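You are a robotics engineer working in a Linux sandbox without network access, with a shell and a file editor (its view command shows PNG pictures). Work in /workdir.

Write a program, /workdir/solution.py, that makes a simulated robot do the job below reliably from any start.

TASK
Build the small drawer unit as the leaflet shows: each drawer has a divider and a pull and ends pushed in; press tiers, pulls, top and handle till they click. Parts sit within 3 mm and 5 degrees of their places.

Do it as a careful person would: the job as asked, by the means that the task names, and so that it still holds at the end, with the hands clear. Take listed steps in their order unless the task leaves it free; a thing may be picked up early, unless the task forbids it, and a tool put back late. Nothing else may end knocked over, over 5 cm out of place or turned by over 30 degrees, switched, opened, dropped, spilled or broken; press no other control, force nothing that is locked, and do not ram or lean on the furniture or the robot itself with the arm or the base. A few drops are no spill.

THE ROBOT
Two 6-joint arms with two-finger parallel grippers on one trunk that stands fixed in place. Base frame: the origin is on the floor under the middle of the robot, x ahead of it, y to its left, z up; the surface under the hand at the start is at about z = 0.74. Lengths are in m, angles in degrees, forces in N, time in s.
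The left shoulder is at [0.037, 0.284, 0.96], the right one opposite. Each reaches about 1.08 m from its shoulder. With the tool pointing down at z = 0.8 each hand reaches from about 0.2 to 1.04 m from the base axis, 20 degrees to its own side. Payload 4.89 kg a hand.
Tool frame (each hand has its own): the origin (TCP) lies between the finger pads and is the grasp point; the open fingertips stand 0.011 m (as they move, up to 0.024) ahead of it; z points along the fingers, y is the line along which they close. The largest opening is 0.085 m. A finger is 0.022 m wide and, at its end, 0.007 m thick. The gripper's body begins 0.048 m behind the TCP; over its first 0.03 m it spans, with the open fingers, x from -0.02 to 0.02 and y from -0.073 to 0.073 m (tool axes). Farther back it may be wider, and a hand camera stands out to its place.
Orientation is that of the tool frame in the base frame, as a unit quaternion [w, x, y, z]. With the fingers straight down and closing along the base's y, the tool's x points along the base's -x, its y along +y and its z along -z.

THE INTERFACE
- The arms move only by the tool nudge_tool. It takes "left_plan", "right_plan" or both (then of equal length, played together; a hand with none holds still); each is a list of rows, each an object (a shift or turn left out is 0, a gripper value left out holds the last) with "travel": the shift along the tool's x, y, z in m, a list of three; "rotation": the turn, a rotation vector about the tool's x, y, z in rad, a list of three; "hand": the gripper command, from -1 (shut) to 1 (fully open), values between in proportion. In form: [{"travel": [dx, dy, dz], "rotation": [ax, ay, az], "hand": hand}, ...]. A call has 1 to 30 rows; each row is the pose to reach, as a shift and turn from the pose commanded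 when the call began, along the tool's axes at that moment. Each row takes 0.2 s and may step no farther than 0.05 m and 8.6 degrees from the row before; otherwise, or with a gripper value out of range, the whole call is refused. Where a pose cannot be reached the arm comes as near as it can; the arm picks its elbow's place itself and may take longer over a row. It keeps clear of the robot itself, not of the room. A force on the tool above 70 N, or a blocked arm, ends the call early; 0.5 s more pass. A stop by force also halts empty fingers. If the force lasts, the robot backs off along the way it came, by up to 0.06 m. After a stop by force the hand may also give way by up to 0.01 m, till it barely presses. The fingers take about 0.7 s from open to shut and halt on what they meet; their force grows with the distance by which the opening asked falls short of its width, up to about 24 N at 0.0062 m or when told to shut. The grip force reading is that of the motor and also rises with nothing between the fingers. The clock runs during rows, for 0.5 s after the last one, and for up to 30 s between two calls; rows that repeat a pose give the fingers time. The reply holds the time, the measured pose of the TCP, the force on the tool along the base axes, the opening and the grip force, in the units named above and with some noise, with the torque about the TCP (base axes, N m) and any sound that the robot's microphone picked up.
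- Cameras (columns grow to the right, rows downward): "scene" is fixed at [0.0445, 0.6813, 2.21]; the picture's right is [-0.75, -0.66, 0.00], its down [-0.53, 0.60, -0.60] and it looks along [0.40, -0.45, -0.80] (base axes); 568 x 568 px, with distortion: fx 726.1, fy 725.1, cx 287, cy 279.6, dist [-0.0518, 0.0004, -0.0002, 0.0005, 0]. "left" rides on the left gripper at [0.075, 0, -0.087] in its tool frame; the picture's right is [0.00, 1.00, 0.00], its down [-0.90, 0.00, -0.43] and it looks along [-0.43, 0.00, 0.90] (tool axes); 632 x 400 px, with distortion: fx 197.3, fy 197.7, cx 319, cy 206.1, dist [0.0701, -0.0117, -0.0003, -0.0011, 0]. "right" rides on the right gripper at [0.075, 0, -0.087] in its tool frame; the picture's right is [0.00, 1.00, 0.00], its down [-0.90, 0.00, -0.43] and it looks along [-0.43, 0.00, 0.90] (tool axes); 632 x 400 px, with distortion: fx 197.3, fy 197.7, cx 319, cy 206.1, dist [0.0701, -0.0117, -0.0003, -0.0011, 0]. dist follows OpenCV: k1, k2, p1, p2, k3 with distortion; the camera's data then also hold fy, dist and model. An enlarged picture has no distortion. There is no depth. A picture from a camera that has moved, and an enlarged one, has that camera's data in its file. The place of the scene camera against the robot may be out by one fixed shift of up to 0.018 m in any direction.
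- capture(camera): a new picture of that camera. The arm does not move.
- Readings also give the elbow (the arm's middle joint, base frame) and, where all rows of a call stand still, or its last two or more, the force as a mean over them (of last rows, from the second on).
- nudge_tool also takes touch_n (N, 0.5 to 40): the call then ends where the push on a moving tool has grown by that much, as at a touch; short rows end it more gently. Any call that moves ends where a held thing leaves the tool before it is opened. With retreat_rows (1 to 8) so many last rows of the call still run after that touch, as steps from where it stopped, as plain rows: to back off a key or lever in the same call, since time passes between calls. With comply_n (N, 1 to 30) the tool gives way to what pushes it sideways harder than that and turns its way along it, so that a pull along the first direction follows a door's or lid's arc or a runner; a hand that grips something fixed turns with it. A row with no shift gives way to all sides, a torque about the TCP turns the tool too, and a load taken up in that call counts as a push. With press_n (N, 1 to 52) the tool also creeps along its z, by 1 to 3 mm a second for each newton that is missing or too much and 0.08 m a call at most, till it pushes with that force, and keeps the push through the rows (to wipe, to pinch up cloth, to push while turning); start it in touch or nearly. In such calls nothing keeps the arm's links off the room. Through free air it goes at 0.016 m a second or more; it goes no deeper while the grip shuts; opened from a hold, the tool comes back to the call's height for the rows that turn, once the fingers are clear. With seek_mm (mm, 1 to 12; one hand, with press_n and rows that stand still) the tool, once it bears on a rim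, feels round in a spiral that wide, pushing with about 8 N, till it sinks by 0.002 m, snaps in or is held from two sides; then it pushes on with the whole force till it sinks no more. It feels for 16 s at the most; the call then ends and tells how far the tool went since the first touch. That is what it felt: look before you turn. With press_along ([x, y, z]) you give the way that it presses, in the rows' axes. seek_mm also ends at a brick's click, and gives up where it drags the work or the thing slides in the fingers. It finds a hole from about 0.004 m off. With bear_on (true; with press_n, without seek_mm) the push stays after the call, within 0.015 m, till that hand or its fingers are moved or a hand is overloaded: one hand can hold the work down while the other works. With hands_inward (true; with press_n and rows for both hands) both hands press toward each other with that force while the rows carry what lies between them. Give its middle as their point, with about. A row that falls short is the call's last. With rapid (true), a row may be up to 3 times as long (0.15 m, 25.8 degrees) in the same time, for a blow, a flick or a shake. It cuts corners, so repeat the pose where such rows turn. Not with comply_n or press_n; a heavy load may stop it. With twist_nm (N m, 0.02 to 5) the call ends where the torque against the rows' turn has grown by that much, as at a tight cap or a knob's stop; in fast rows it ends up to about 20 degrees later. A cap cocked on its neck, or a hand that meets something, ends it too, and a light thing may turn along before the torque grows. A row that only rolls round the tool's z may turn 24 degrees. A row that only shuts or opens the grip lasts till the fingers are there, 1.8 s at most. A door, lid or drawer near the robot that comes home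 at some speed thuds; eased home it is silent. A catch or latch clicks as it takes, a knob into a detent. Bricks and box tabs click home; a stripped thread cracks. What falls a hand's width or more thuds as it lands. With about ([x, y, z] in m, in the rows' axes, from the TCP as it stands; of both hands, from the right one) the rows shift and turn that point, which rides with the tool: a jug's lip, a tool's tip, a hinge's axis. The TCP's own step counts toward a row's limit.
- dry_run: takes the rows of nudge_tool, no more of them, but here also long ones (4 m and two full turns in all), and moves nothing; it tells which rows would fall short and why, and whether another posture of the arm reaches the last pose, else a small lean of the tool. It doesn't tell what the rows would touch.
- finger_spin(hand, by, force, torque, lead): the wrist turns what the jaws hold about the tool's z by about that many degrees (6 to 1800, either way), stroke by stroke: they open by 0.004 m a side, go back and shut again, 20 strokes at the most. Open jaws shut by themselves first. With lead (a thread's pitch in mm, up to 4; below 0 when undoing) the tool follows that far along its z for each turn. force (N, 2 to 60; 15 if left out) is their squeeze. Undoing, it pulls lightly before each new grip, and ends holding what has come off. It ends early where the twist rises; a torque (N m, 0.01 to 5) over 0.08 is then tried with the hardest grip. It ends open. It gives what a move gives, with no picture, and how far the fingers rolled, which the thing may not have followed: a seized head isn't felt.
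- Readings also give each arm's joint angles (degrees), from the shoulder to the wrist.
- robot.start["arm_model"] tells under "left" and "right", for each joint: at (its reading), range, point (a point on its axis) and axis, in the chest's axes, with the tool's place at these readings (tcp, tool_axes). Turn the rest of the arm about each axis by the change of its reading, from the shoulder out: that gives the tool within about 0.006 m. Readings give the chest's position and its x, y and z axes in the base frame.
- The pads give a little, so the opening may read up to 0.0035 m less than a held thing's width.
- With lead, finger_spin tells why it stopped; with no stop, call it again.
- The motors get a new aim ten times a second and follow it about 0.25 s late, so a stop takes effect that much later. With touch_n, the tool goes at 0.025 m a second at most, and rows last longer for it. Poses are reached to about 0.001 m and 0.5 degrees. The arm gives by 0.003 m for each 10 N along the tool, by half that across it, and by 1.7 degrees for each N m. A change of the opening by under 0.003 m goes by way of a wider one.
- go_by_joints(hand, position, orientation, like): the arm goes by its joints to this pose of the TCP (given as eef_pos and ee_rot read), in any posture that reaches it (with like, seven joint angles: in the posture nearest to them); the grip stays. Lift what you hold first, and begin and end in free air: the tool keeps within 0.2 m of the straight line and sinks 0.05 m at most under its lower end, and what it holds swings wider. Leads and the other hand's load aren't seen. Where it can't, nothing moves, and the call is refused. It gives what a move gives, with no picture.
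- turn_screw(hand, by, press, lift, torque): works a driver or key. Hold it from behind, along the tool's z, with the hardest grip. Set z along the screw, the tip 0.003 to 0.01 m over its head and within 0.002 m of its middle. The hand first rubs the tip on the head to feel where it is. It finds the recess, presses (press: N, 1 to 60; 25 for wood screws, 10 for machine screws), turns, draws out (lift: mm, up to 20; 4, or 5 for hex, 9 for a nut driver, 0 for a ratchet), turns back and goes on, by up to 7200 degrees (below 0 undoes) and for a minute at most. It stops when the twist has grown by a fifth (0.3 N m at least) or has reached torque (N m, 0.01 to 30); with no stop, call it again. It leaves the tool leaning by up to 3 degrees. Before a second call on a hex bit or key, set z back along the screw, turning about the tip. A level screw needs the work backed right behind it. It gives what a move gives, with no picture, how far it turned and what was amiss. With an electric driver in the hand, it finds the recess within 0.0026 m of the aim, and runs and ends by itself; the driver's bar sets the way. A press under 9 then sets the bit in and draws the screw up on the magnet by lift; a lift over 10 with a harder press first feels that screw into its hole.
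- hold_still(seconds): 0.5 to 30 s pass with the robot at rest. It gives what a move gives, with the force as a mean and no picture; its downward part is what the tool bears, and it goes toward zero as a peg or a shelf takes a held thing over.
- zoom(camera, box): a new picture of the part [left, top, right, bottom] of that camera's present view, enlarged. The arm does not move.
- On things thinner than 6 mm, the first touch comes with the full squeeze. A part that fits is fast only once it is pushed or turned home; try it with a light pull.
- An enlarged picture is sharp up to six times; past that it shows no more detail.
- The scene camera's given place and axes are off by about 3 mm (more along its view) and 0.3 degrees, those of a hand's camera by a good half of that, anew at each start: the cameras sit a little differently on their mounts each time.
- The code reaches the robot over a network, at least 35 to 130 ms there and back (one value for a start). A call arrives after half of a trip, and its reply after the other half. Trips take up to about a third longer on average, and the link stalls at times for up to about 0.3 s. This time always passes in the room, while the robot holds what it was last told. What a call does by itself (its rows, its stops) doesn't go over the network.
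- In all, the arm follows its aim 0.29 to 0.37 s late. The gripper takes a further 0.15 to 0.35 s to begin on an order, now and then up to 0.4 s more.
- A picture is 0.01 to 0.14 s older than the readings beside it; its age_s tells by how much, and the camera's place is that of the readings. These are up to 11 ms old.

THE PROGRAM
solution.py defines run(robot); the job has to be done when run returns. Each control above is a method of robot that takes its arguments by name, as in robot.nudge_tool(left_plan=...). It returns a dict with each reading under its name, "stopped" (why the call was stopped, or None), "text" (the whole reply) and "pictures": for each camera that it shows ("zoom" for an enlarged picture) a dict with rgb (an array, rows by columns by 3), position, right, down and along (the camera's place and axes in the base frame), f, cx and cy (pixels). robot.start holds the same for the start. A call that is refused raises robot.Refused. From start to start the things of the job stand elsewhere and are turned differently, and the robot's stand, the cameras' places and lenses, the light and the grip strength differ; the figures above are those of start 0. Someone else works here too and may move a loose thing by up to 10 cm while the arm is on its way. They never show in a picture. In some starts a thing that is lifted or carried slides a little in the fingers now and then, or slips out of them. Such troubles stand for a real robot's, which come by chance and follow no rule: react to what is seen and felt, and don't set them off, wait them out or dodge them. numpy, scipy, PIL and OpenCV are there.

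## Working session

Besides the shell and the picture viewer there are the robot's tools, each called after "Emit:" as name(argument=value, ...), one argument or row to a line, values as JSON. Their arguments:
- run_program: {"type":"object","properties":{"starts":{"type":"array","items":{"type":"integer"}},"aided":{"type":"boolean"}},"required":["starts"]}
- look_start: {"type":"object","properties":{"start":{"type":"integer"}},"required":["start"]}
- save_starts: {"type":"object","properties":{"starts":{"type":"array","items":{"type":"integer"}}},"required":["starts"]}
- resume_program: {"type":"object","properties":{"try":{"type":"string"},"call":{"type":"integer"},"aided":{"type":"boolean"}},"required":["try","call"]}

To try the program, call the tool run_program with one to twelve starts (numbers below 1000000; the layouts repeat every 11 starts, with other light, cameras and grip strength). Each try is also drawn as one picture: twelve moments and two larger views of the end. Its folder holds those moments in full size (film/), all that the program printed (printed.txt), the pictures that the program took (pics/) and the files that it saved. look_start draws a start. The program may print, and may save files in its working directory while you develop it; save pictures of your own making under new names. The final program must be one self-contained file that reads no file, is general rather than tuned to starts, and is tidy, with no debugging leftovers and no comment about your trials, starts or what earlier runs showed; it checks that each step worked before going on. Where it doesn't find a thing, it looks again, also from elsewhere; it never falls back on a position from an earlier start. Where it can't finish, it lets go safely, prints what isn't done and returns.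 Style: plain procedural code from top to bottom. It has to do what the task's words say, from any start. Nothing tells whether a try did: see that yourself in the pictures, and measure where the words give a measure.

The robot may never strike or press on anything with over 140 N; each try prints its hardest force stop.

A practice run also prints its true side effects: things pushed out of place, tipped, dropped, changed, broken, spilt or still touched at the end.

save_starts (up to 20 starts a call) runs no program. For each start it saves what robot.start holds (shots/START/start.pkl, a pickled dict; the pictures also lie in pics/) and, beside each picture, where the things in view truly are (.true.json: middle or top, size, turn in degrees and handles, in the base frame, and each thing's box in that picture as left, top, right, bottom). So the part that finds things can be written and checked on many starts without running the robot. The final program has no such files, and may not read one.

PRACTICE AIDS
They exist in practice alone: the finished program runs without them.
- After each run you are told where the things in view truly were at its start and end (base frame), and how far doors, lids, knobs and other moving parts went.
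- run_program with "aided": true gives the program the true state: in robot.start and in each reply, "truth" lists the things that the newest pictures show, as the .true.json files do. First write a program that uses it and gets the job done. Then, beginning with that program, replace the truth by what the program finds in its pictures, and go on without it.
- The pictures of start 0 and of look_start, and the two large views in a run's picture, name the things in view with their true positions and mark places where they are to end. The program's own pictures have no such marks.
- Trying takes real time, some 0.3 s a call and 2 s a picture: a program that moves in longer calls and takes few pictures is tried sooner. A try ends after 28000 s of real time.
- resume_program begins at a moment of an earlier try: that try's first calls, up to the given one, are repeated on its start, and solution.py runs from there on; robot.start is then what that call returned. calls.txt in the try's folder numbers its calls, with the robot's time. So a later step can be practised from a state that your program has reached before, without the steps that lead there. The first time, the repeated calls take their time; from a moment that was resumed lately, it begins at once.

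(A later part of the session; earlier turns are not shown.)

```bash
cd /workdir && wc -l dev/*.py && cat dev/build.py && cat dev/p1_base.py
```

```text
    42 dev/base0.py
    11 dev/build.py
   123 dev/cad.py
   100 dev/dbg.py
    58 dev/e1.py
    17 dev/e2.py
    40 dev/e3.py
    21 dev/e4.py
    60 dev/e5.py
    58 dev/e6.py
    32 dev/e7.py
    11 dev/fit1.py
    13 dev/fit2.py
     8 dev/full.py
    61 dev/off.py
    17 dev/ortho.py
   441 dev/p1_base.py
   401 dev/p2_see.py
   330 dev/p3_move.py
   238 dev/p4_find.py
   222 dev/p5_job.py
   349 dev/p6_build.py
    39 dev/slip.py
     4 dev/sub.py
  2696 total
import sys,base64,glob
# usage: build.py tail [try call]
parts=['p1_base','p2_see','p3_move','p4_find','p5_job','p6_build']
import os
s='\n\n'.join(open(f'/workdir/dev/{p}.py').read() for p in parts if os.path.exists(f'/workdir/dev/{p}.py'))
if sys.argv[1]!='final':
    st='None'; call=0
    if len(sys.argv)>2:
        call=int(sys.argv[3]); st=repr(base64.b64encode(open(glob.glob(f'/workdir/runs/{sys.argv[2]}*/state_{call:03d}.pkl')[0],'rb').read()).decode())
    s+=f'\n\nRESUME_CALL={call}\nRESUME_STATE={st}\n'+open('/workdir/dev/dbg.py').read()+open(f'/workdir/dev/{sys.argv[1]}.py').read()
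open('/workdir/solution.py','w').write(s); compile(s,'s','exec')
"""Builds the small drawer unit of the leaflet.

The parts are found by matching their edges in the hand cameras' pictures. The
grey tier is set where both arms reach it, and the other parts follow in the
leaflet's order. Poses are 4 x 4 matrices in the base frame; a part's own frame
lies at the middle of its underside, with its front toward -y.
"""
import collections
import functools
import itertools

import cv2
import numpy as np
from scipy import ndimage
from scipy.optimize import least_squares
from scipy.spatial.transform import Rotation

MM = 0.001
HANDS = ("left", "right")
SIDE = {"left": 1.0, "right": -1.0}
OTHER = {"left": "right", "right": "left"}
UP = np.array([0.0, 0.0, 1.0])
DOWN = np.diag([-1.0, 1.0, -1.0])
FULL_OPENING = 0.085
AREA = (0.54, 1.24, -0.66, 0.54)
LEAST_SPARE = 0.004
MAP_STEP = 0.005
MAP_HEIGHT = 0.27
SYMMETRIC = ("divider", "tray", "handle")
TWO_FACED = ("tier", "drawer", "rack")
STEADY = ("tier", "drawer", "tray", "pull")
CAMERA_AT = np.array([0.075, 0.0, -0.087])
CAMERA_AXES = np.array([[0, 1, 0], [-0.9026, 0, -0.4305], [-0.4305, 0, 0.9026]]).T

world = {}


# ---------------------------------------------------------------- geometry

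def turn(axis, degrees):
    return Rotation.from_rotvec(np.radians(degrees) * np.asarray(axis, float)).as_matrix()


def pose(position=(0, 0, 0), axes=np.eye(3)):
    result = np.eye(4)
    result[:3, :3] = axes
    result[:3, 3] = position
    return result


def upright(x, y, z, yaw):
    return pose((x, y, z), turn(UP, yaw))


def shifted(frame, shift):
    return pose(shift) @ frame


def inverse(frame):
    return pose(-frame[:3, :3].T @ frame[:3, 3], frame[:3, :3].T)


def carry(frame, points):
    return np.asarray(points) @ frame[:3, :3].T + frame[:3, 3]


def screw(step):
    """The pose that a shift and a rotation vector, six numbers in all, lead to."""
    return pose(step[:3], Rotation.from_rotvec(step[3:]).as_matrix())


def unscrew(frame):
    return np.r_[frame[:3, 3], Rotation.from_matrix(frame[:3, :3]).as_rotvec()]


def yaw_of(frame):
    return np.degrees(np.arctan2(frame[1, 0] - frame[0, 1], frame[0, 0] + frame[1, 1]))


def lean_of(tools):
    """How far one or many tools point away from straight down, in degrees."""
    return np.degrees(np.arccos(np.clip(-tools[..., 2, 2], -1, 1)))


def spun(frame, centre, axis, degrees):
    return pose(centre, turn(axis, degrees)) @ pose(-np.asarray(centre)) @ frame


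def wrapped(degrees):
    return (degrees + 180) % 360 - 180


def apart(first, second):
    """The distance and the angle in degrees between two poses."""
    step = unscrew(inverse(first) @ second)
    return np.linalg.norm(step[:3]), np.degrees(np.linalg.norm(step[3:]))


def between(first, second, share):
    return first @ screw(share * unscrew(inverse(first) @ second))


def box_distance(points, boxes):
    """The distance of each point from the nearest box, below zero inside one."""
    out = np.maximum(boxes[None, :, 0::2] - points[:, None], points[:, None] - boxes[None, :, 1::2])
    return (np.linalg.norm(np.maximum(out, 0), axis=2) + np.minimum(out.max(2), 0)).min(1)


def box_edges(box):
    edges = []
    for axis in range(3):
        for a in (0, 1):
            for b in (0, 1):
                end = np.zeros((2, 3))
                end[:, axis] = box[2 * axis:2 * axis + 2]
                end[:, (axis + 1) % 3] = box[2 * ((axis + 1) % 3) + a]
                end[:, (axis + 2) % 3] = box[2 * ((axis + 2) % 3) + b]
                edges.append(end)
    return edges


def box_skin(boxes, step):
    """Points all over the faces of the boxes."""
    points = []
    for box in boxes:
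        ticks = [np.linspace(low, high, int((high - low) / step) + 2) for low, high in box.reshape(3, 2)]
        grid = np.stack(np.meshgrid(*ticks, indexing="ij"), -1).reshape(-1, 3)
        points.append(grid[((grid == box[0::2]) | (grid == box[1::2])).any(1)])
    return np.vstack(points)


# ------------------------------------------------------ shapes of the parts

def mirrored(boxes, axis):
    twins = np.array(boxes, float)
    twins[:, [2 * axis, 2 * axis + 1]] = -twins[:, [2 * axis + 1, 2 * axis]]
    return [tuple(box) for box in boxes] + [tuple(box) for box in twins]


def arc(x, y, z, radius, start=0, end=360):
    angles = np.radians(np.arange(start, end + 1, 22.5))
    points = np.c_[x + radius * np.cos(angles), y + radius * np.sin(angles), z + 0 * angles]
    return list(zip(points[:-1], points[1:]))


def make_shape(boxes, cores=(), lines=(), rods=(), step=2.0, keep=None):
    """Edge samples of a part, from measures in mm.

    boxes show their creases, cores only hide things, lines are further edges,
    and rods (start, end, radius) are cylinders with an outline.
    """
    solid = np.array(list(boxes) + list(cores), float)
    edges = [(edge, 0, True) for box in boxes for edge in box_edges(box)]
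    edges += [(np.array(line, float), 0, False) for line in lines]
    edges += [(np.array([start, end], float), side * radius, False) for start, end, radius in rods for side in (-1, 1)]
    samples = []
    for (start, end), radius, crease in edges:
        length = np.linalg.norm(end - start)
        count = max(1, round(length / step))
        points = start + (end - start) * ((np.arange(count) + 0.5) / count)[:, None]
        along = (end - start) / length
        if crease:
            u, v = np.roll(along, 1), np.roll(along, 2)
            filled = sum(box_distance(points + 0.02 * (a * u + b * v), solid) < 0 for a in (-1, 1) for b in (-1, 1))
            points = points[filled % 2 == 1]
        samples += [np.r_[point, along, radius] for point in points if keep is None or keep(point)]
    samples = np.random.default_rng(0).permutation(np.unique(np.round(samples, 4), axis=0))
    low, high = solid[:, 0::2].min(0) * MM, solid[:, 1::2].max(0) * MM
    return {"points": samples[:, :3] * MM, "along": samples[:, 3:6], "radius": samples[:, 6] * MM,
            "boxes": solid * MM, "skin": box_skin(solid * MM, 0.011), "low": low, "high": high,
            "middle": (low + high) / 2, "corners": box_skin(np.c_[low, high].reshape(1, 6), 1.0)}


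def make_shapes():
    pegs = [(x, y) for x in (-52, 52) for y in (-59, 59)]
    tier = make_shape(
        [(-46, 46, -65, 62, 0, 3), (-46, 46, 62, 65, 0, 44)]
        + mirrored([(46, 49, -53, 53, 0, 44)] + mirrored([(46, 58, 53, 65, 0, 44)], 1), 0),
        cores=[(x - 2, x + 2, y - 2, y + 2, 44, 50) for x, y in pegs],
        rods=[((x, y, 44), (x, y, 48), 2.9) for x, y in pegs])
    drawer = make_shape(
        [(-45, 45, -63, 63, 0, 2.4), (-42.6, 42.6, 60.6, 63, 2.4, 36), (-42.6, 42.6, -63, -60.6, 2.4, 26)]
        + mirrored([(42.6, 45, -63, 63, 2.4, 36), (12.3, 42.6, -63, -60.6, 26, 36),
                    (38.6, 42.6, 7.9, 10.3, 2.4, 35), (38.6, 42.6, 13.9, 16.3, 2.4, 35)], 0),
        keep=lambda point: abs(point[2] - 2.4) > 0.1)
    pull = make_shape(
        [(-15.9, 15.9, 9.5, 12, 0, 18), (-11.9, 11.9, 6.1, 9.5, 8, 18), (-15.9, 15.9, 3.6, 6.1, 0, 18)],
        cores=[(-6.3, 6.3, -7, 3.6, 0, 17.7), (-4.4, 4.4, -10.6, -7, 0, 17.7)],
        lines=[line for z in (0, 17.8) for line in
               [((-6.9, 3.6, z), (-6.5, -6.5, z)), ((6.9, 3.6, z), (6.5, -6.5, z)), ((-1, -12, z), (1, -12, z))]
               + arc(-1, -6.5, z, 5.5, 180, 270) + arc(1, -6.5, z, 5.5, 270, 360)],
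        rods=[((x, -6.5, 0.5), (x, -6.5, 17), 5.5) for x in (-1, 1)], step=0.8)
    divider = make_shape([(-41.8, 41.8, -1.45, 1.45, 0, 30)], step=1.2)
    tray = make_shape(
        [(-46, 46, -62, 62, 0, 3)] + mirrored([(-46, 46, 62, 65, 0, 16)], 1)
        + mirrored([(46, 49, -53, 53, 0, 16)] + mirrored([(46, 58, 53, 65, 0, 16)], 1), 0),
        cores=mirrored([(24, 36, -2.4, 2.4, 3, 13), (27.6, 32.4, -6, 6, 3, 13), (25.5, 34.5, -4.5, 4.5, 3, 13)], 0),
        lines=[line for x in (-30, 30) for radius in (6.55, 2.85) for line in arc(x, 0, 13.2, radius)],
        rods=[((x, 0, 4), (x, 0, 13), 6.5) for x in (-30, 30)])
    posts = [(x, low, high, radius) for x in (-30, 30) for low, high, radius in ((9, 31.4, 5.5), (0, 9, 2.5))]
    bar = [np.array(corner) for corner in itertools.product((-34, 34), (-3.3, 3.3), (33.4, 38.7))]
    handle = make_shape(
        [], cores=[(-36, 36, -3.3, 3.3, 33.4, 38.7), (-34, 34, -5.3, 5.3, 33.4, 38.7), (-34, 34, -3.3, 3.3, 31.4, 40.7)]
        + [(x - a * radius, x + a * radius, -b * radius, b * radius, low, high + 2)
           for x, low, high, radius in posts for a, b in ((0.88, 0.42), (0.42, 0.88))],
        lines=[line for x, low, _, radius in posts for line in arc(x, 0, low, radius)],
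        rods=[((x, 0, low), (x, 0, high), radius) for x, low, high, radius in posts]
        + [(a, b, 2) for a, b in itertools.combinations(bar, 2) if (a != b).sum() == 1], step=1.2)
    rack = make_shape([(-40, 40, -20, 130, 0, 16)])
    return {"tier": tier, "drawer": drawer, "pull": pull, "divider": divider, "tray": tray, "handle": handle, "rack": rack}


SHAPES = make_shapes()


def widened(shape, border):
    return shape["corners"] + border * np.sign(shape["corners"] - shape["middle"])


def tip_ahead(opening):
    """How far the fingertips stand ahead of the TCP."""
    return 0.0243 + 0.057 * (np.cos(np.arcsin(opening / 0.114 - 0.096)) - 1)


def gripper_boxes(opening):
    half, tip = opening / 2 / MM, tip_ahead(opening) / MM
    fingers = [(-8, 8, half, half + 7, tip - 5, tip), (-11, 11, half, half + 7, tip - 38, tip - 5),
               (-8, 8, half + 7, half + 14, tip - 40, tip - 7), (-14, 14, half, half + 32, tip - 56, tip - 39),
               (-20, 20, half / 2, 48 + half * 0.6, -66, tip - 56)]
    body = [(-20, 20, -64 - half / 4, 64 + half / 4, -100, -66), (-22, 22, -32, 32, -66, -48), (-40, 40, -42, 42, -150, -70),
            (-66, -40, -22, 22, -135, -85), (60, 104, -22, 22, -128, -84)]
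    return np.array(mirrored(fingers, 1) + body, float) * MM


# ------------------------------------------------------ what rests on what

def new_part(name, kind, colour):
    """A part of the job.

    It is placed once it belongs to the unit, fast once it has clicked onto its
    base, and astray from when it has fallen till it is picked up again.
    """
    part = {"name": name, "kind": kind, "colour": colour, "shape": SHAPES[kind],
            "pose": None, "last": None, "base": None, "placed": False, "fast": False, "astray": False}
    world["parts"].append(part)
    return part


def named(name):
    return next(part for part in world["parts"] if part["name"] == name)


def mounted_on(base):
    return [part for part in world["parts"] if part["base"] is base]


def holder_of(part):
    return next((hand for hand in HANDS if world["held"][hand] is part), None)


def centre_of(part):
    return carry(part["pose"], part["shape"]["middle"])


def put(part, place):
    """Notes where a part is, or None if that isn't known; what rests on it goes along."""
    part["pose"] = place
    for rider in mounted_on(part):
        put(rider, None if place is None else place @ rider["seat"])


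def lose(part):
    part.update(last=part["pose"], base=None, taken_at=part["taken_at"] if holder_of(part) else centre_of(part))
    put(part, None)


def mount(part, base, seat):
    part.update(base=base, seat=seat)
    put(part, None if base["pose"] is None else base["pose"] @ seat)


def with_riders(part, place, only_fast=False):
    """Copies of a part and of what rests on it, as they would stand with the part at that place."""
    return [dict(part, pose=place)] + [copy for rider in mounted_on(part) if rider["fast"] or not only_fast
                                       for copy in with_riders(rider, place @ rider["seat"], only_fast)]


def others_than(*parts):
    return [other for other in world["parts"] if other["pose"] is not None
            and all(other["name"] != part["name"] for part in parts if part is not None)]


# ---------------------------------------------------------------- the arms

def measure_arm(model, chest):
    """Link lengths of an arm, from the robot's own description."""
    point, axis = np.array(model["point"]), np.array(model["axis"])
    normal = axis[1]
    wrist = point[5] + axis[5] * ((point[6] - point[5]) @ axis[5])

    def length(vector):
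        return np.linalg.norm(vector - normal * (vector @ normal))

    return {"base": np.r_[point[0, :2], point[1, 2]] + chest, "aside": (wrist - point[0]) @ normal,
            "upper": length(point[3] - point[1]), "fore": length(point[4] - point[3]),
            "link": length(wrist - point[4]), "hand": np.linalg.norm(wrist - model["tcp"])}


def posture(hand, tool):
    """The reach left over at one or many tool poses, the wrist's roll in degrees, and the arm's joints."""
    arm = world["arms"][hand]
    wrist = tool[..., :3, 3] - arm["hand"] * tool[..., :3, 2]
    x, y = wrist[..., 0] - arm["base"][0], wrist[..., 1] - arm["base"][1]
    azimuth = np.arctan2(y, x) - np.arcsin(arm["aside"] / np.maximum(np.hypot(x, y), 0.2))
    normal = np.stack([-np.sin(azimuth), np.cos(azimuth), 0 * azimuth], -1)
    link = np.cross(tool[..., :3, 2], normal)
    link /= np.linalg.norm(link, axis=-1, keepdims=True)
    knuckle = wrist - arm["link"] * link
    span = knuckle - arm["aside"] * normal - arm["base"]
    stretch = np.linalg.norm(span, axis=-1, keepdims=True)
    roll = np.degrees(np.arctan2((link * tool[..., :3, 1]).sum(-1), -(link * tool[..., :3, 0]).sum(-1)))
    forward = np.minimum(arm["upper"], (stretch ** 2 + arm["upper"] ** 2 - arm["fore"] ** 2) / (2 * stretch))
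    elbow = arm["base"] + (span * forward + np.cross(span, normal) * np.sqrt(arm["upper"] ** 2 - forward ** 2)) / stretch
    joints = [elbow, arm["base"] + span, knuckle, wrist, wrist + 0.1 * tool[..., :3, 2]]
    return arm["upper"] + arm["fore"] - stretch[..., 0], roll, joints


def tool_at(hand):
    w, x, y, z = world["reply"][hand + "_ee_rot"]
    return pose(world["reply"][hand + "_eef_pos"], Rotation.from_quat([x, y, z, w]).as_matrix())


def opening_of(hand):
    return float(np.clip(world["reply"][hand + "_opening"], 0, FULL_OPENING))


def force_on(hand):
    reply = world["reply"]
    return np.array(reply.get(hand + "_mean force", reply[hand + "_force"]))


def listen(reply):
    sounds = reply["text"].partition("heard:")[2].partition("\n")[0]
    world["clicks"] += ("snap" in sounds or "click" in sounds) - ("pop" in sounds)


def note(reply):
    world["reply"] = reply
    for hand, part in world["held"].items():
        if part is not None:
            part["pose"] = tool_at(hand) @ part["grip"]
    listen(reply)


def play(paths, opening=None, **options):
    """Takes each hand through its list of poses, one a row. Returns why it stopped early, or None.

    Rows count from the commanded pose, which is not reported: it is kept as the
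    hand's aim and drawn toward the readings by as much as it is in doubt.
    """
    count = max(len(path) for path in paths.values())
    count += count > 1 and not options
    paths = {hand: list(path) + [path[-1]] * (count - len(path)) for hand, path in paths.items()}
    done = 0
    while done < count:
        size = 1
        while size < min(30, count - done) and all(
                apart(world["aim"][hand], path[done + size])[1] < 170 for hand, path in paths.items()):
            size += 1
        plans = {}
        for hand, path in paths.items():
            steps = [unscrew(inverse(world["aim"][hand]) @ tool) for tool in path[done:done + size]]
            plans[hand + "_plan"] = [{"travel": step[:3].tolist(), "rotation": step[3:].tolist()} for step in steps]
            if opening is not None:
                plans[hand + "_plan"][0]["hand"] = float(2 * opening / FULL_OPENING - 1)
        note(world["robot"].nudge_tool(**plans, **options))
        stopped = world["reply"]["stopped"]
        astray = [hand for hand, path in paths.items()
                  if not follow_aim(hand, [world["aim"][hand]] + path[done:done + size], stopped, options)]
        if stopped or astray:
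            return stopped or "the arm fell short"
        done += size
    return None


def follow_aim(hand, path, stopped, options):
    """Updates a hand's aim after a call. Returns whether the aim is still known."""
    tool = tool_at(hand)
    aim = path[-1]
    if stopped and "lies on the row's line" in stopped:
        dense = [between(a, b, share) for a, b in zip(path, path[1:]) for share in np.linspace(0, 1, 9)]
        aim = min(dense, key=lambda point: np.linalg.norm(point[:3, 3] - tool[:3, 3]))
        stopped = None
    distance, angle = apart(aim, tool)
    loaded = np.linalg.norm(force_on(hand)) > 2.5
    if stopped or distance > (0.03 if loaded else 0.007) or angle > 3:
        world["aim"][hand], world["doubt"][hand] = tool, (2 * MM) ** 2
        return False
    if apart(path[0], aim)[0] > MM and not loaded and not (options and world["reply"]["stopped"]):
        last_step = max(apart(a, b)[0] for a, b in zip(path[-3:], path[-3:][1:]))
        doubt = world["doubt"][hand] + (0.15 * MM + 0.002 * apart(path[0], aim)[0]) ** 2
        trust = doubt / (doubt + (0.55 * MM + 0.05 * last_step) ** 2)
        aim, world["doubt"][hand] = between(aim, tool, trust), (1 - trust) * doubt
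    world["aim"][hand] = aim
    return True


def straight(start, goal, step=0.04, degrees=7.5):
    distance, angle = apart(start, goal)
    count = int(max(np.ceil(distance / step), np.ceil(angle / degrees), 1))
    return [between(start, goal, (k + 1) / count) for k in range(count)]


def go(hand, goal, step=0.04, **options):
    return play({hand: straight(world["aim"][hand], goal, step)}, **options)


def set_fingers(hand, opening):
    return play({hand: [world["aim"][hand]]}, opening=opening)


def tool_axes(yaw, tilt=0.0):
    """Fingers down, turned by yaw and then tipped away from the camera's side by tilt."""
    return turn(UP, yaw) @ turn((0, -1, 0), tilt) @ DOWN


def viewing_pose(point, yaw, tilt, distance):
    axes = tool_axes(yaw, tilt)
    return pose(point - axes @ (CAMERA_AT + distance * CAMERA_AXES[:, 2]), axes)


def begin(robot):
    world.clear()
    start = robot.start
    world.update(robot=robot, reply=start, clicks=0, table=0.74, parts=[], held=dict.fromkeys(HANDS),
                 tint={}, room=np.ones((1, 1, 1)), calibrated=False, setbacks=0, rng=np.random.default_rng(0))
    world["arms"] = {hand: measure_arm(start["arm_model"][hand], np.array(start["chest position"])) for hand in HANDS}
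    world["aim"] = {hand: tool_at(hand) for hand in HANDS}
    world["doubt"] = dict.fromkeys(HANDS, (0.4 * MM) ** 2)
    world["mount"] = {hand: np.zeros(6) for hand in HANDS}
    world["lens"] = {hand: start["pictures"][hand] for hand in HANDS}
```

```bash
cd /workdir && cat dev/p2_see.py
```

```text
# ---------------------------------------------------------------- pictures

# Logarithms of red over green and of blue over green, less those of the table.
TINTS = {"table": (0.0, 0.0), "plain": (0.13, -0.1), "purple": (0.3, 0.5), "yellow": (0.34, -1.15),
         "teal": (-0.7, -0.14), "wood": (0.45, -0.6), "leaf": (-0.25, -0.9)}


def snap(hand, box):
    """An enlarged picture, with the state of the robot when it was taken."""
    reply = world["robot"].zoom(camera=hand, box=[int(round(side)) for side in box])
    listen(reply)
    return dict(reply["pictures"]["zoom"], hand=hand, tools={each: tool_at(each) for each in HANDS})


def camera_of(picture):
    return picture["tools"][picture["hand"]] @ pose(CAMERA_AT, CAMERA_AXES) @ screw(world["mount"][picture["hand"]])


def pixels(picture, points):
    seen = carry(inverse(camera_of(picture)), points)
    return seen[..., :2] / np.maximum(seen[..., 2:], MM) * picture["f"] + (picture["cx"], picture["cy"])


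def in_frame(picture, spots):
    return ((spots > 2) & (spots < np.array(picture["rgb"].shape[1::-1]) - 3)).all(-1)


def sample(image, spots):
    spots = np.clip(spots, -9, 9999).astype(np.float32)
    return cv2.remap(image, spots[..., 0], spots[..., 1], cv2.INTER_LINEAR, borderMode=cv2.BORDER_REPLICATE)


def shades(picture):
    if "shades" not in picture:
        picture["shades"] = np.log(cv2.GaussianBlur(picture["rgb"].astype(np.float32), (0, 0), 0.7) + 12)
    return picture["shades"]


def tints(picture):
    """Two colour ratios and the brightness of each pixel."""
    red, green, blue = cv2.split(np.log(cv2.GaussianBlur(picture["rgb"].astype(np.float32), (0, 0), 1.3) + 4))
    return np.dstack([red - green, blue - green, (red + green + blue) / 3])


def learn_table_tint(pictures):
    ground = table_grid(0.01, 0)[8:45, 15:95]
    for hand in HANDS:
        values = np.vstack([sample(tints(picture), pixels(picture, ground))[in_frame(picture, pixels(picture, ground))]
                            for picture in pictures if picture["hand"] == hand])
        counts, reds, blues = np.histogram2d(values[:, 0], values[:, 1], np.arange(-0.5, 0.5, 0.01))
        red, blue = np.unravel_index(ndimage.gaussian_filter(counts, 2).argmax(), counts.shape)
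        world["tint"][hand] = np.median(values[np.hypot(values[:, 0] - reds[red], values[:, 1] - blues[blue]) < 0.04], 0)


def colour_mask(picture, colour):
    if "masks" not in picture:
        values = tints(picture) - world["tint"][picture["hand"]].astype(np.float32)
        nearest = np.argmin([np.hypot(values[..., 0] - a, values[..., 1] - b) for a, b in TINTS.values()], axis=0)
        masks = {name: nearest == index for index, name in enumerate(TINTS)}
        black = masks["table"] & (values[..., 2] < -1.15)
        masks["table"] &= ~black
        light = values[..., 2] - cv2.blur(values[..., 2] * masks["table"], (99, 99)) / (
            cv2.blur(masks["table"].astype(np.float32), (99, 99)) + 0.02)
        masks["grey"] = black | masks["plain"] & (light < 0.15)
        masks["white"] = masks["plain"] & (light > -0.4)
        masks["teal"] |= (values[..., 0] < -0.16) & (np.abs(values[..., 1] + 0.13) < 0.08)
        masks["yellow"] |= masks["wood"]
        masks["wood"] |= masks["grey"]
        picture["masks"] = masks
    return picture["masks"][colour].astype(np.float32)


def table_grid(step, height):
    x, y = np.meshgrid(np.arange(AREA[0], AREA[1], step), np.arange(AREA[2], AREA[3], step), indexing="ij")
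    return np.dstack([x, y, np.full_like(x, world["table"] + height)])


# ------------------------------------------------------------ fitting edges

def behind(points, eye, frame, boxes, grow):
    """Which points the boxes hide from the eye."""
    local = carry(inverse(frame), points).astype(np.float32)
    ray = carry(inverse(frame), eye).astype(np.float32) - local
    ray = 1 / np.where(np.abs(ray) < 1e-9, 1e-9, ray)
    first, last = np.zeros((len(boxes), len(points)), np.float32), np.ones((len(boxes), len(points)), np.float32)
    for axis in range(3):
        low = (boxes[:, 2 * axis, None] - grow - local[:, axis]) * ray[:, axis]
        high = (boxes[:, 2 * axis + 1, None] + grow - local[:, axis]) * ray[:, axis]
        first, last = np.maximum(first, np.minimum(low, high)), np.minimum(last, np.maximum(low, high))
    return (first < last).any(0)


def covers_in(picture, parts):
    """All that may hide the parts in a picture: its frame, its boxes, how much to grow them, and its colour."""
    return ([(picture["tools"][holder_of(other)] @ other["grip"] if holder_of(other) else other["pose"],
              other["shape"]["boxes"], -0.06 * MM, other["colour"]) for other in others_than(*parts)]
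            + [(picture["tools"][hand], gripper_boxes(opening_of(hand))[:-1], 0.7 * MM, "grey") for hand in HANDS])


def in_view(points, picture, parts, move):
    """Which points of the parts, moved so, a picture should show."""
    eye = camera_of(picture)[:3, 3]
    clear = in_frame(picture, pixels(picture, points))
    own = [(move @ part["pose"], part["shape"]["boxes"], -0.06 * MM, part["colour"]) for part in parts]
    for frame, boxes, grow, _ in own + covers_in(picture, parts):
        if not clear.any():
            break
        ray = eye - points[clear]
        share = np.clip(((frame[:3, 3] - points[clear]) * ray).sum(1) / (ray * ray).sum(1), 0, 1)
        if np.linalg.norm(points[clear] + share[:, None] * ray - frame[:3, 3], axis=1).min() < 0.16:
            clear[clear] = ~behind(points[clear], eye, frame, boxes, grow)
    return clear


def edge_samples(parts, move, picture, stride):
    """Edge points that a picture should show, their pixels, and the direction across the edge there."""
    eye = camera_of(picture)[:3, 3]
    points = np.vstack([carry(move @ part["pose"], part["shape"]["points"][::stride]) for part in parts])
    along = np.vstack([part["shape"]["along"][::stride] @ (move @ part["pose"])[:3, :3].T for part in parts])
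    aside = np.cross(along, points - eye)
    width = np.linalg.norm(aside, axis=1) + 1e-9
    points += aside * (np.concatenate([part["shape"]["radius"][::stride] for part in parts]) / width)[:, None]
    keep = (width > 0.3 * np.linalg.norm(points - eye, axis=1)) & in_view(points, picture, parts, move)
    points, spots = points[keep], pixels(picture, points[keep])
    tangent = pixels(picture, points + MM * along[keep]) - spots
    return points, spots, tangent[:, ::-1] * (1, -1) / (np.linalg.norm(tangent, axis=1, keepdims=True) + 1e-9)


def edge_peaks(picture, spots, across, reach):
    """The strength, 0 to 1, and the exact place of the edges met on a line through each spot."""
    steps = np.arange(-reach - 2, reach + 3)
    line = spots[:, None] + steps[None, :, None] * across[:, None]
    values = sum(sample(shades(picture), line + side * (across[:, None, ::-1] * (1, -1))) for side in (-1.5, 0, 1.5))
    slope = np.linalg.norm(values[:, 2:] - values[:, :-2], axis=2) / 3
    before, here, after = slope[:, :-2], slope[:, 1:-1], slope[:, 2:]
    strength = ((here > before) & (here >= after)) * here ** 3 / (here ** 3 + 0.075 ** 3)
    return strength, steps[2:-2] + np.clip(0.5 * (before - after) / (before - 2 * here + after - 1e-9), -0.5, 0.5)


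def search_weights(slopes, strength, weights, spread):
    """Draws samples, ever closer together, for the move that lays most edge points on edges."""
    reach = strength.shape[1] // 2
    mean, root = np.zeros(len(weights)), spread * np.eye(len(weights))
    for _ in range(6):
        blur = max(0.8, 0.22 * np.sqrt(((slopes @ root) ** 2).sum(1).mean()))
        smooth = np.minimum(ndimage.gaussian_filter1d(strength, blur, axis=1) * 2.5 * blur, 1)
        smooth[:, [0, -1]] = smooth.mean(1, keepdims=True)
        tries = mean + world["rng"].standard_normal((300, len(weights))) @ root.T
        columns = np.clip(tries @ slopes.T + reach + 0.5, 0, 2 * reach).astype(int)
        score = smooth[np.arange(len(slopes)), columns].mean(1) - 0.003 * ((weights + tries) ** 2).sum(1)
        best = tries[np.argsort(-score)[:24]]
        mean = best[:12].mean(0)
        root = np.linalg.cholesky(np.atleast_2d(np.cov(best.T)) + 0.08 * root @ root.T)
    return weights + mean


def settle_weights(slopes, strength, places, weights):
    """Least squares on the nearest edges. Returns the weights, and each point's edge and agreement."""
    step, rows = np.zeros(len(weights)), np.arange(len(slopes))
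    for width in (2.0, 1.5, 1.2, 1.0, 0.8, 0.8):
        pull = strength * np.exp(-0.5 * ((places - (slopes @ step)[:, None]) / width) ** 2)
        nearest = pull.argmax(1)
        trust = 0.25 * pull[rows, nearest, None] * slopes
        step = np.linalg.solve(trust.T @ slopes + np.eye(len(weights)), trust.T @ places[rows, nearest] - weights)
    return weights + step, places[rows, nearest], pull[rows, nearest]


def colour_share(parts, move, pictures):
    found = []
    for picture in pictures:
        for part in parts:
            points = carry(move @ part["pose"], part["shape"]["skin"])
            points = points[in_view(points, picture, parts, move)]
            if len(points):
                mask = cv2.dilate(colour_mask(picture, part["colour"]), np.ones((3, 3), np.uint8))
                found += list(sample(mask, pixels(picture, points)[None])[0])
    return float(np.mean(found)) if found else 0.0


def fit(parts, pictures, frame, spread, rough=False):
    """Moves the parts as one, by about spread (mm and degrees along frame's axes), onto their edges.

    Each picture may slide a little as well, since no camera's place is known exactly.
    Returns the move, the share of edge points that were met, by how many these
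    outweigh the rest, the share of the right colour, and the pairs of points
    and pixels for each picture.
    """
    modes = np.diag(np.r_[np.array(spread[:3]) * MM, np.radians(spread[3:])])[:, np.flatnonzero(spread)]
    weights, slides = np.zeros(modes.shape[1]), np.zeros((len(pictures), 2))
    plays = [picture["f"] * (0.25 * MM / apart(camera_of(picture), frame)[0] + 0.0012) for picture in pictures]

    def move_by(values):
        return frame @ screw(modes @ values) @ inverse(frame)

    for search, stride in ((1.0, 5), (0, 3)) if rough else ((1.0, 3), (0.2, 2), (0, 1), (0, 1)):
        move = move_by(weights)
        nudges = [move_by(weights + 0.01 * unit) @ inverse(move) for unit in np.eye(len(weights))]
        seen, slopes = [], []
        for index, picture in enumerate(pictures):
            points, spots, across = edge_samples(parts, move, picture, stride)
            if len(points) > 3:
                seen.append((picture, points, spots + plays[index] * slides[index], across))
                slopes.append(np.c_[np.array([100 * ((pixels(picture, carry(nudge, points)) - spots) * across).sum(1) for nudge in nudges]).T,
                                    np.kron(np.eye(len(pictures))[index], plays[index] * across)])
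        if sum(len(each[1]) for each in seen) * stride < 40:
            return {"move": np.eye(4), "edges": 0.0, "gain": 0.0, "colour": 0.0, "quality": 0.0, "pairs": []}
        slopes = np.vstack(slopes)
        reach = int(min(90, 5 + 2.6 * search * np.sqrt((slopes ** 2).sum(1).mean())))
        peaks = [edge_peaks(picture, spots, across, reach) for picture, _, spots, across in seen]
        strength, places = (np.vstack(each) for each in zip(*peaks))
        if search:
            weights = search_weights(slopes[:, :len(weights)], strength, weights, search)
        else:
            values, found, agreement = settle_weights(slopes, strength, places, np.r_[weights, slides.ravel()])
            weights, slides = values[:len(weights)], values[len(weights):].reshape(-1, 2)
    ends = np.cumsum([len(each[1]) for each in seen])[:-1]
    pairs = [(picture, carry(inverse(move), points)[met], (spots + offsets[:, None] * across)[met], across[met])
             for (picture, points, spots, across), offsets, met
             in zip(seen, np.split(found, ends), np.split(agreement > 0.35, ends))]
    move = move_by(weights)
    edges, colour = float(agreement.mean()), colour_share(parts, move, pictures)
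    return {"move": move, "edges": edges, "gain": (edges - 0.25) * stride * len(agreement), "colour": colour,
            "quality": edges * colour ** 2, "pairs": pairs}


def fit_standing(parts, pictures, shift, swing, rough=False):
    """A fit of parts that can only have slid and turned on what they stand on. The cameras may misjudge the height."""
    frame = upright(*centre_of(parts[0]), yaw_of(parts[0]["pose"]))
    result = fit(parts, pictures, frame, (*np.broadcast_to(shift, 2), 0 if rough else 0.4, 0, 0, swing), rough)
    result["move"][2, 3] = 0
    return result


def is_sound(result, least=0.42):
    return result["edges"] > least and result["colour"] > 0.35


def follow(part, pictures):
    """Follows a standing part, and first its base, to where the pictures show it. Returns whether they do."""
    while part["fast"]:
        part = part["base"]
    if part["base"] is not None:
        follow(part["base"], pictures)
    running = part["kind"] == "drawer" and part["placed"]
    near, far = (((0.4, 1.5), 0.2), ((0.4, 8), 0.2)) if running else ((1.5, 1.2), (7, 6))
    group = with_riders(part, part["base"]["pose"] @ pose(part["seat"][:3, 3] * (0, 1, 1)) if running else part["pose"], True)
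    result = fit_standing(group, pictures, *near)
    if result["edges"] < 0.52:
        wider = fit_standing(group, pictures, *far)
        result = wider if wider["edges"] > result["edges"] + 0.04 else result
    if not is_sound(result, 0.3 if running else 0.42):
        return False
    put(part, result["move"] @ group[0]["pose"])
    if part["base"] is not None:
        part["seat"] = inverse(part["base"]["pose"]) @ part["pose"]
    return True


# ------------------------------------------------------------ finding parts

def colour_map(pictures, colour, height, step):
    """How surely each place on a level above the table shows a colour."""
    ground = table_grid(step, height)
    total, count = 0, 0
    for picture in pictures:
        spots = pixels(picture, ground)
        inside = in_frame(picture, spots)
        total, count = total + inside * sample(colour_mask(picture, colour), spots), count + inside
    return (total / np.maximum(count, 1)).astype(np.float32) ** 2


def map_value(field, points, *levels):
    """What a map of the table, one cell each MAP_STEP, holds under the points."""
    cells = np.round((points[..., :2] - (AREA[0], AREA[2])) / MAP_STEP).astype(int)
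    return field[(np.clip(cells[..., 0], 0, field.shape[0] - 1), np.clip(cells[..., 1], 0, field.shape[1] - 1), *levels)]


def table_margin(points):
    return map_value(world["margin"], points)


def outline_table(pictures):
    """Maps how far each place lies inside the table's edges."""
    bare = (colour_map(pictures, "table", 0, MAP_STEP) > 0.2).astype(np.uint8)
    top = np.zeros_like(bare)
    cv2.fillConvexPoly(top, cv2.convexHull(cv2.findNonZero(cv2.morphologyEx(bare, cv2.MORPH_OPEN, np.ones((5, 5))))), 1)
    world["margin"] = MAP_STEP * (ndimage.distance_transform_edt(top) - ndimage.distance_transform_edt(1 - top))


def map_obstacles(pictures):
    """Maps the room left around all that is neither table nor part, level by level."""
    masks = []
    for picture in pictures:
        mask = colour_mask(picture, "table")
        for part in others_than(*world["held"].values()):
            corners = carry(part["pose"], widened(part["shape"], 0.004))
            cv2.fillConvexPoly(mask, cv2.convexHull(np.round(pixels(picture, corners)).astype(np.int32)), 1.0)
        masks.append(cv2.erode(cv2.morphologyEx(cv2.medianBlur(mask, 5), cv2.MORPH_OPEN, np.ones((9, 9))), np.ones((3, 3))))
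    filled, levels = world["margin"] > 0.012, []
    for height in np.arange(0, MAP_HEIGHT, MAP_STEP):
        ground = table_grid(MAP_STEP, height)
        for picture, mask in zip(pictures, masks):
            spots = pixels(picture, ground)
            filled = filled & ~(in_frame(picture, spots) & (sample(mask, spots) > 0.5))
        filled = ndimage.binary_opening(filled, np.ones((2, 2)))
        levels.append(filled)
    world["room"] = MAP_STEP * ndimage.distance_transform_edt(~np.dstack(levels)).astype(np.float32)


def proposals(part, pictures, level, near, count):
    """Upright poses on a level, within a circle, at which the part's widest section covers its colour best."""
    step = 0.002 if part["kind"] in ("pull", "divider", "handle") else 0.004
    rest = pose(level * UP - part["shape"]["middle"] * (1, 1, 0))
    ticks = np.arange(-0.1, 0.1001, step) if step > 0.003 else np.arange(-0.056, 0.0561, step)
    plane = np.stack(np.meshgrid(ticks, ticks, [0.0], indexing="ij"), -1).reshape(-1, 3)
    heights = carry(rest, part["shape"]["boxes"].reshape(-1, 3, 2).mean(2))[:, 2]
    sections = [box_distance(carry(inverse(rest), plane + z * UP), part["shape"]["boxes"]) < step / 2 for z in heights]
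    widest = int(np.argmax(np.sum(sections, axis=1)))
    section = sections[widest].reshape(len(ticks), -1).astype(np.float32)
    ring = cv2.dilate(section, np.ones((7, 7), np.uint8)) - cv2.dilate(section, np.ones((3, 3), np.uint8))
    kernel = section / section.sum() - 0.5 * ring / ring.sum()
    colours = colour_map(pictures, part["colour"], heights[widest] - world["table"], step)
    ground = table_grid(step, 0)
    allowed = np.linalg.norm(ground[..., :2] - near[0][:2], axis=2) < near[1]
    colours *= table_margin(ground) > -0.01
    allowed &= table_margin(ground) > 0
    for other in others_than(part):
        if other["kind"] != "rack" and not holder_of(other):
            corners = (carry(other["pose"], other["shape"]["corners"])[:, 1::-1] - ground[0, 0, 1::-1]) / step
            cv2.fillConvexPoly(colours, cv2.convexHull(np.round(corners).astype(np.int32)), 0.0)
    yaws = np.arange(0, 180 if part["kind"] in SYMMETRIC else 360, 10)
    pivot = (len(ticks) // 2,) * 2
    scores = np.array([allowed * cv2.filter2D(colours, -1, cv2.warpAffine(
        kernel, cv2.getRotationMatrix2D(pivot, float(yaw), 1), kernel.shape), borderType=cv2.BORDER_CONSTANT) for yaw in yaws])
    found = []
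    while len(found) < count and scores.max() > 0.3:
        k, i, j = np.unravel_index(scores.argmax(), scores.shape)
        found.append(upright(*ground[i, j, :2], 0, yaws[k]) @ rest)
        scores[np.arange(k - 3, k + 4) % len(yaws), max(0, i - 8):i + 9, max(0, j - 8):j + 9] = 0
    return found


def best_pose(part, pictures, poses):
    """Of the given poses, each fitted, the one that suits the pictures best, and its quality."""
    def fitted(place, shift, swing, rough):
        result = fit_standing(with_riders(part, place), pictures, shift, swing, rough)
        return result["move"] @ place, result["quality"]

    if not poses:
        return None, 0.0
    swing = 15 if part["kind"] == "pull" else 6
    ranked = sorted((fitted(place, 5, swing, True) for place in poses), key=lambda each: -each[1])
    best = max((fitted(place, 2, 3, False) for place, _ in ranked[:3]), key=lambda each: each[1])
    if part["kind"] not in TWO_FACED or part["placed"]:
        return best
    centre = carry(best[0], part["shape"]["middle"])
    return max((fitted(spun(best[0], centre, UP, yaw), 1.5, 1.5, False) for yaw in (0, 180)), key=lambda each: each[1])


def look(hand, parts, border=0.012):
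    """An enlarged picture of the parts, where they are thought to be."""
    lens, tool = world["lens"][hand], tool_at(hand)
    corners = np.vstack([carry(part["pose"], widened(part["shape"], border)) for part in parts])
    seen = carry(inverse(tool @ pose(CAMERA_AT, CAMERA_AXES)), corners)
    spots = seen[:, :2] / np.maximum(seen[:, 2:], 0.02) * lens["f"] + (lens["cx"], lens["cy"])
    whole = np.array(lens["rgb"].shape[1::-1])
    low, high = np.clip(spots.min(0), 0, whole), np.clip(spots.max(0), 0, whole)
    size = whole * np.clip(((high - low) / whole).max(), 0.2, 1)
    corner = np.clip((low + high - size) / 2, 0, whole - size)
    return snap(hand, np.r_[corner, corner + size])


def calibrate(pictures, shift):
    """Finds how the cameras really sit on the hands, and the table's height, from parts seen from many sides."""
    parts = [part for part in world["parts"] if part["kind"] in ("tier", "drawer", "tray") and part["pose"] is not None]
    units = np.r_[[2 * MM] * 3, [np.radians(0.2)] * 3]

    def moves(values):
        world["mount"] = {hand: units * values[6 * k:6 * k + 6] for k, hand in enumerate(HANDS)}
        return [pose(centre_of(part) + MM * np.r_[x, y, values[12]], turn(UP, yaw)) @ pose(-centre_of(part))
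                for part, (x, y, yaw) in zip(parts, values[13:].reshape(-1, 3))]

    def misfit(values, pairs):
        tried = moves(values)
        return np.concatenate([values[:12], 0.1 * values[12:]] + [
            ((pixels(picture, carry(tried[index], points[::3])) - spots[::3]) * across[::3]).sum(1)
            for index, (picture, points, spots, across) in pairs])

    pairs = []
    for index, part in enumerate(parts):
        for picture in pictures:
            result = fit_standing([part], [picture], shift, shift / 3)
            if result["edges"] > 0.4 and len(result["pairs"][0][1]) > 150:
                pairs.append((index, result["pairs"][0]))
    guess = np.r_[world["mount"]["left"] / units, world["mount"]["right"] / units, np.zeros(1 + 3 * len(parts))]
    values = least_squares(misfit, guess, loss="soft_l1", f_scale=0.4, max_nfev=12, args=(pairs,)).x
    for part, move in zip(parts, moves(values)):
        part["pose"] = move @ part["pose"]
    for part in others_than(*parts):
        part["pose"] = shifted(part["pose"], values[12] * MM * UP)
    world["table"] += values[12] * MM
```

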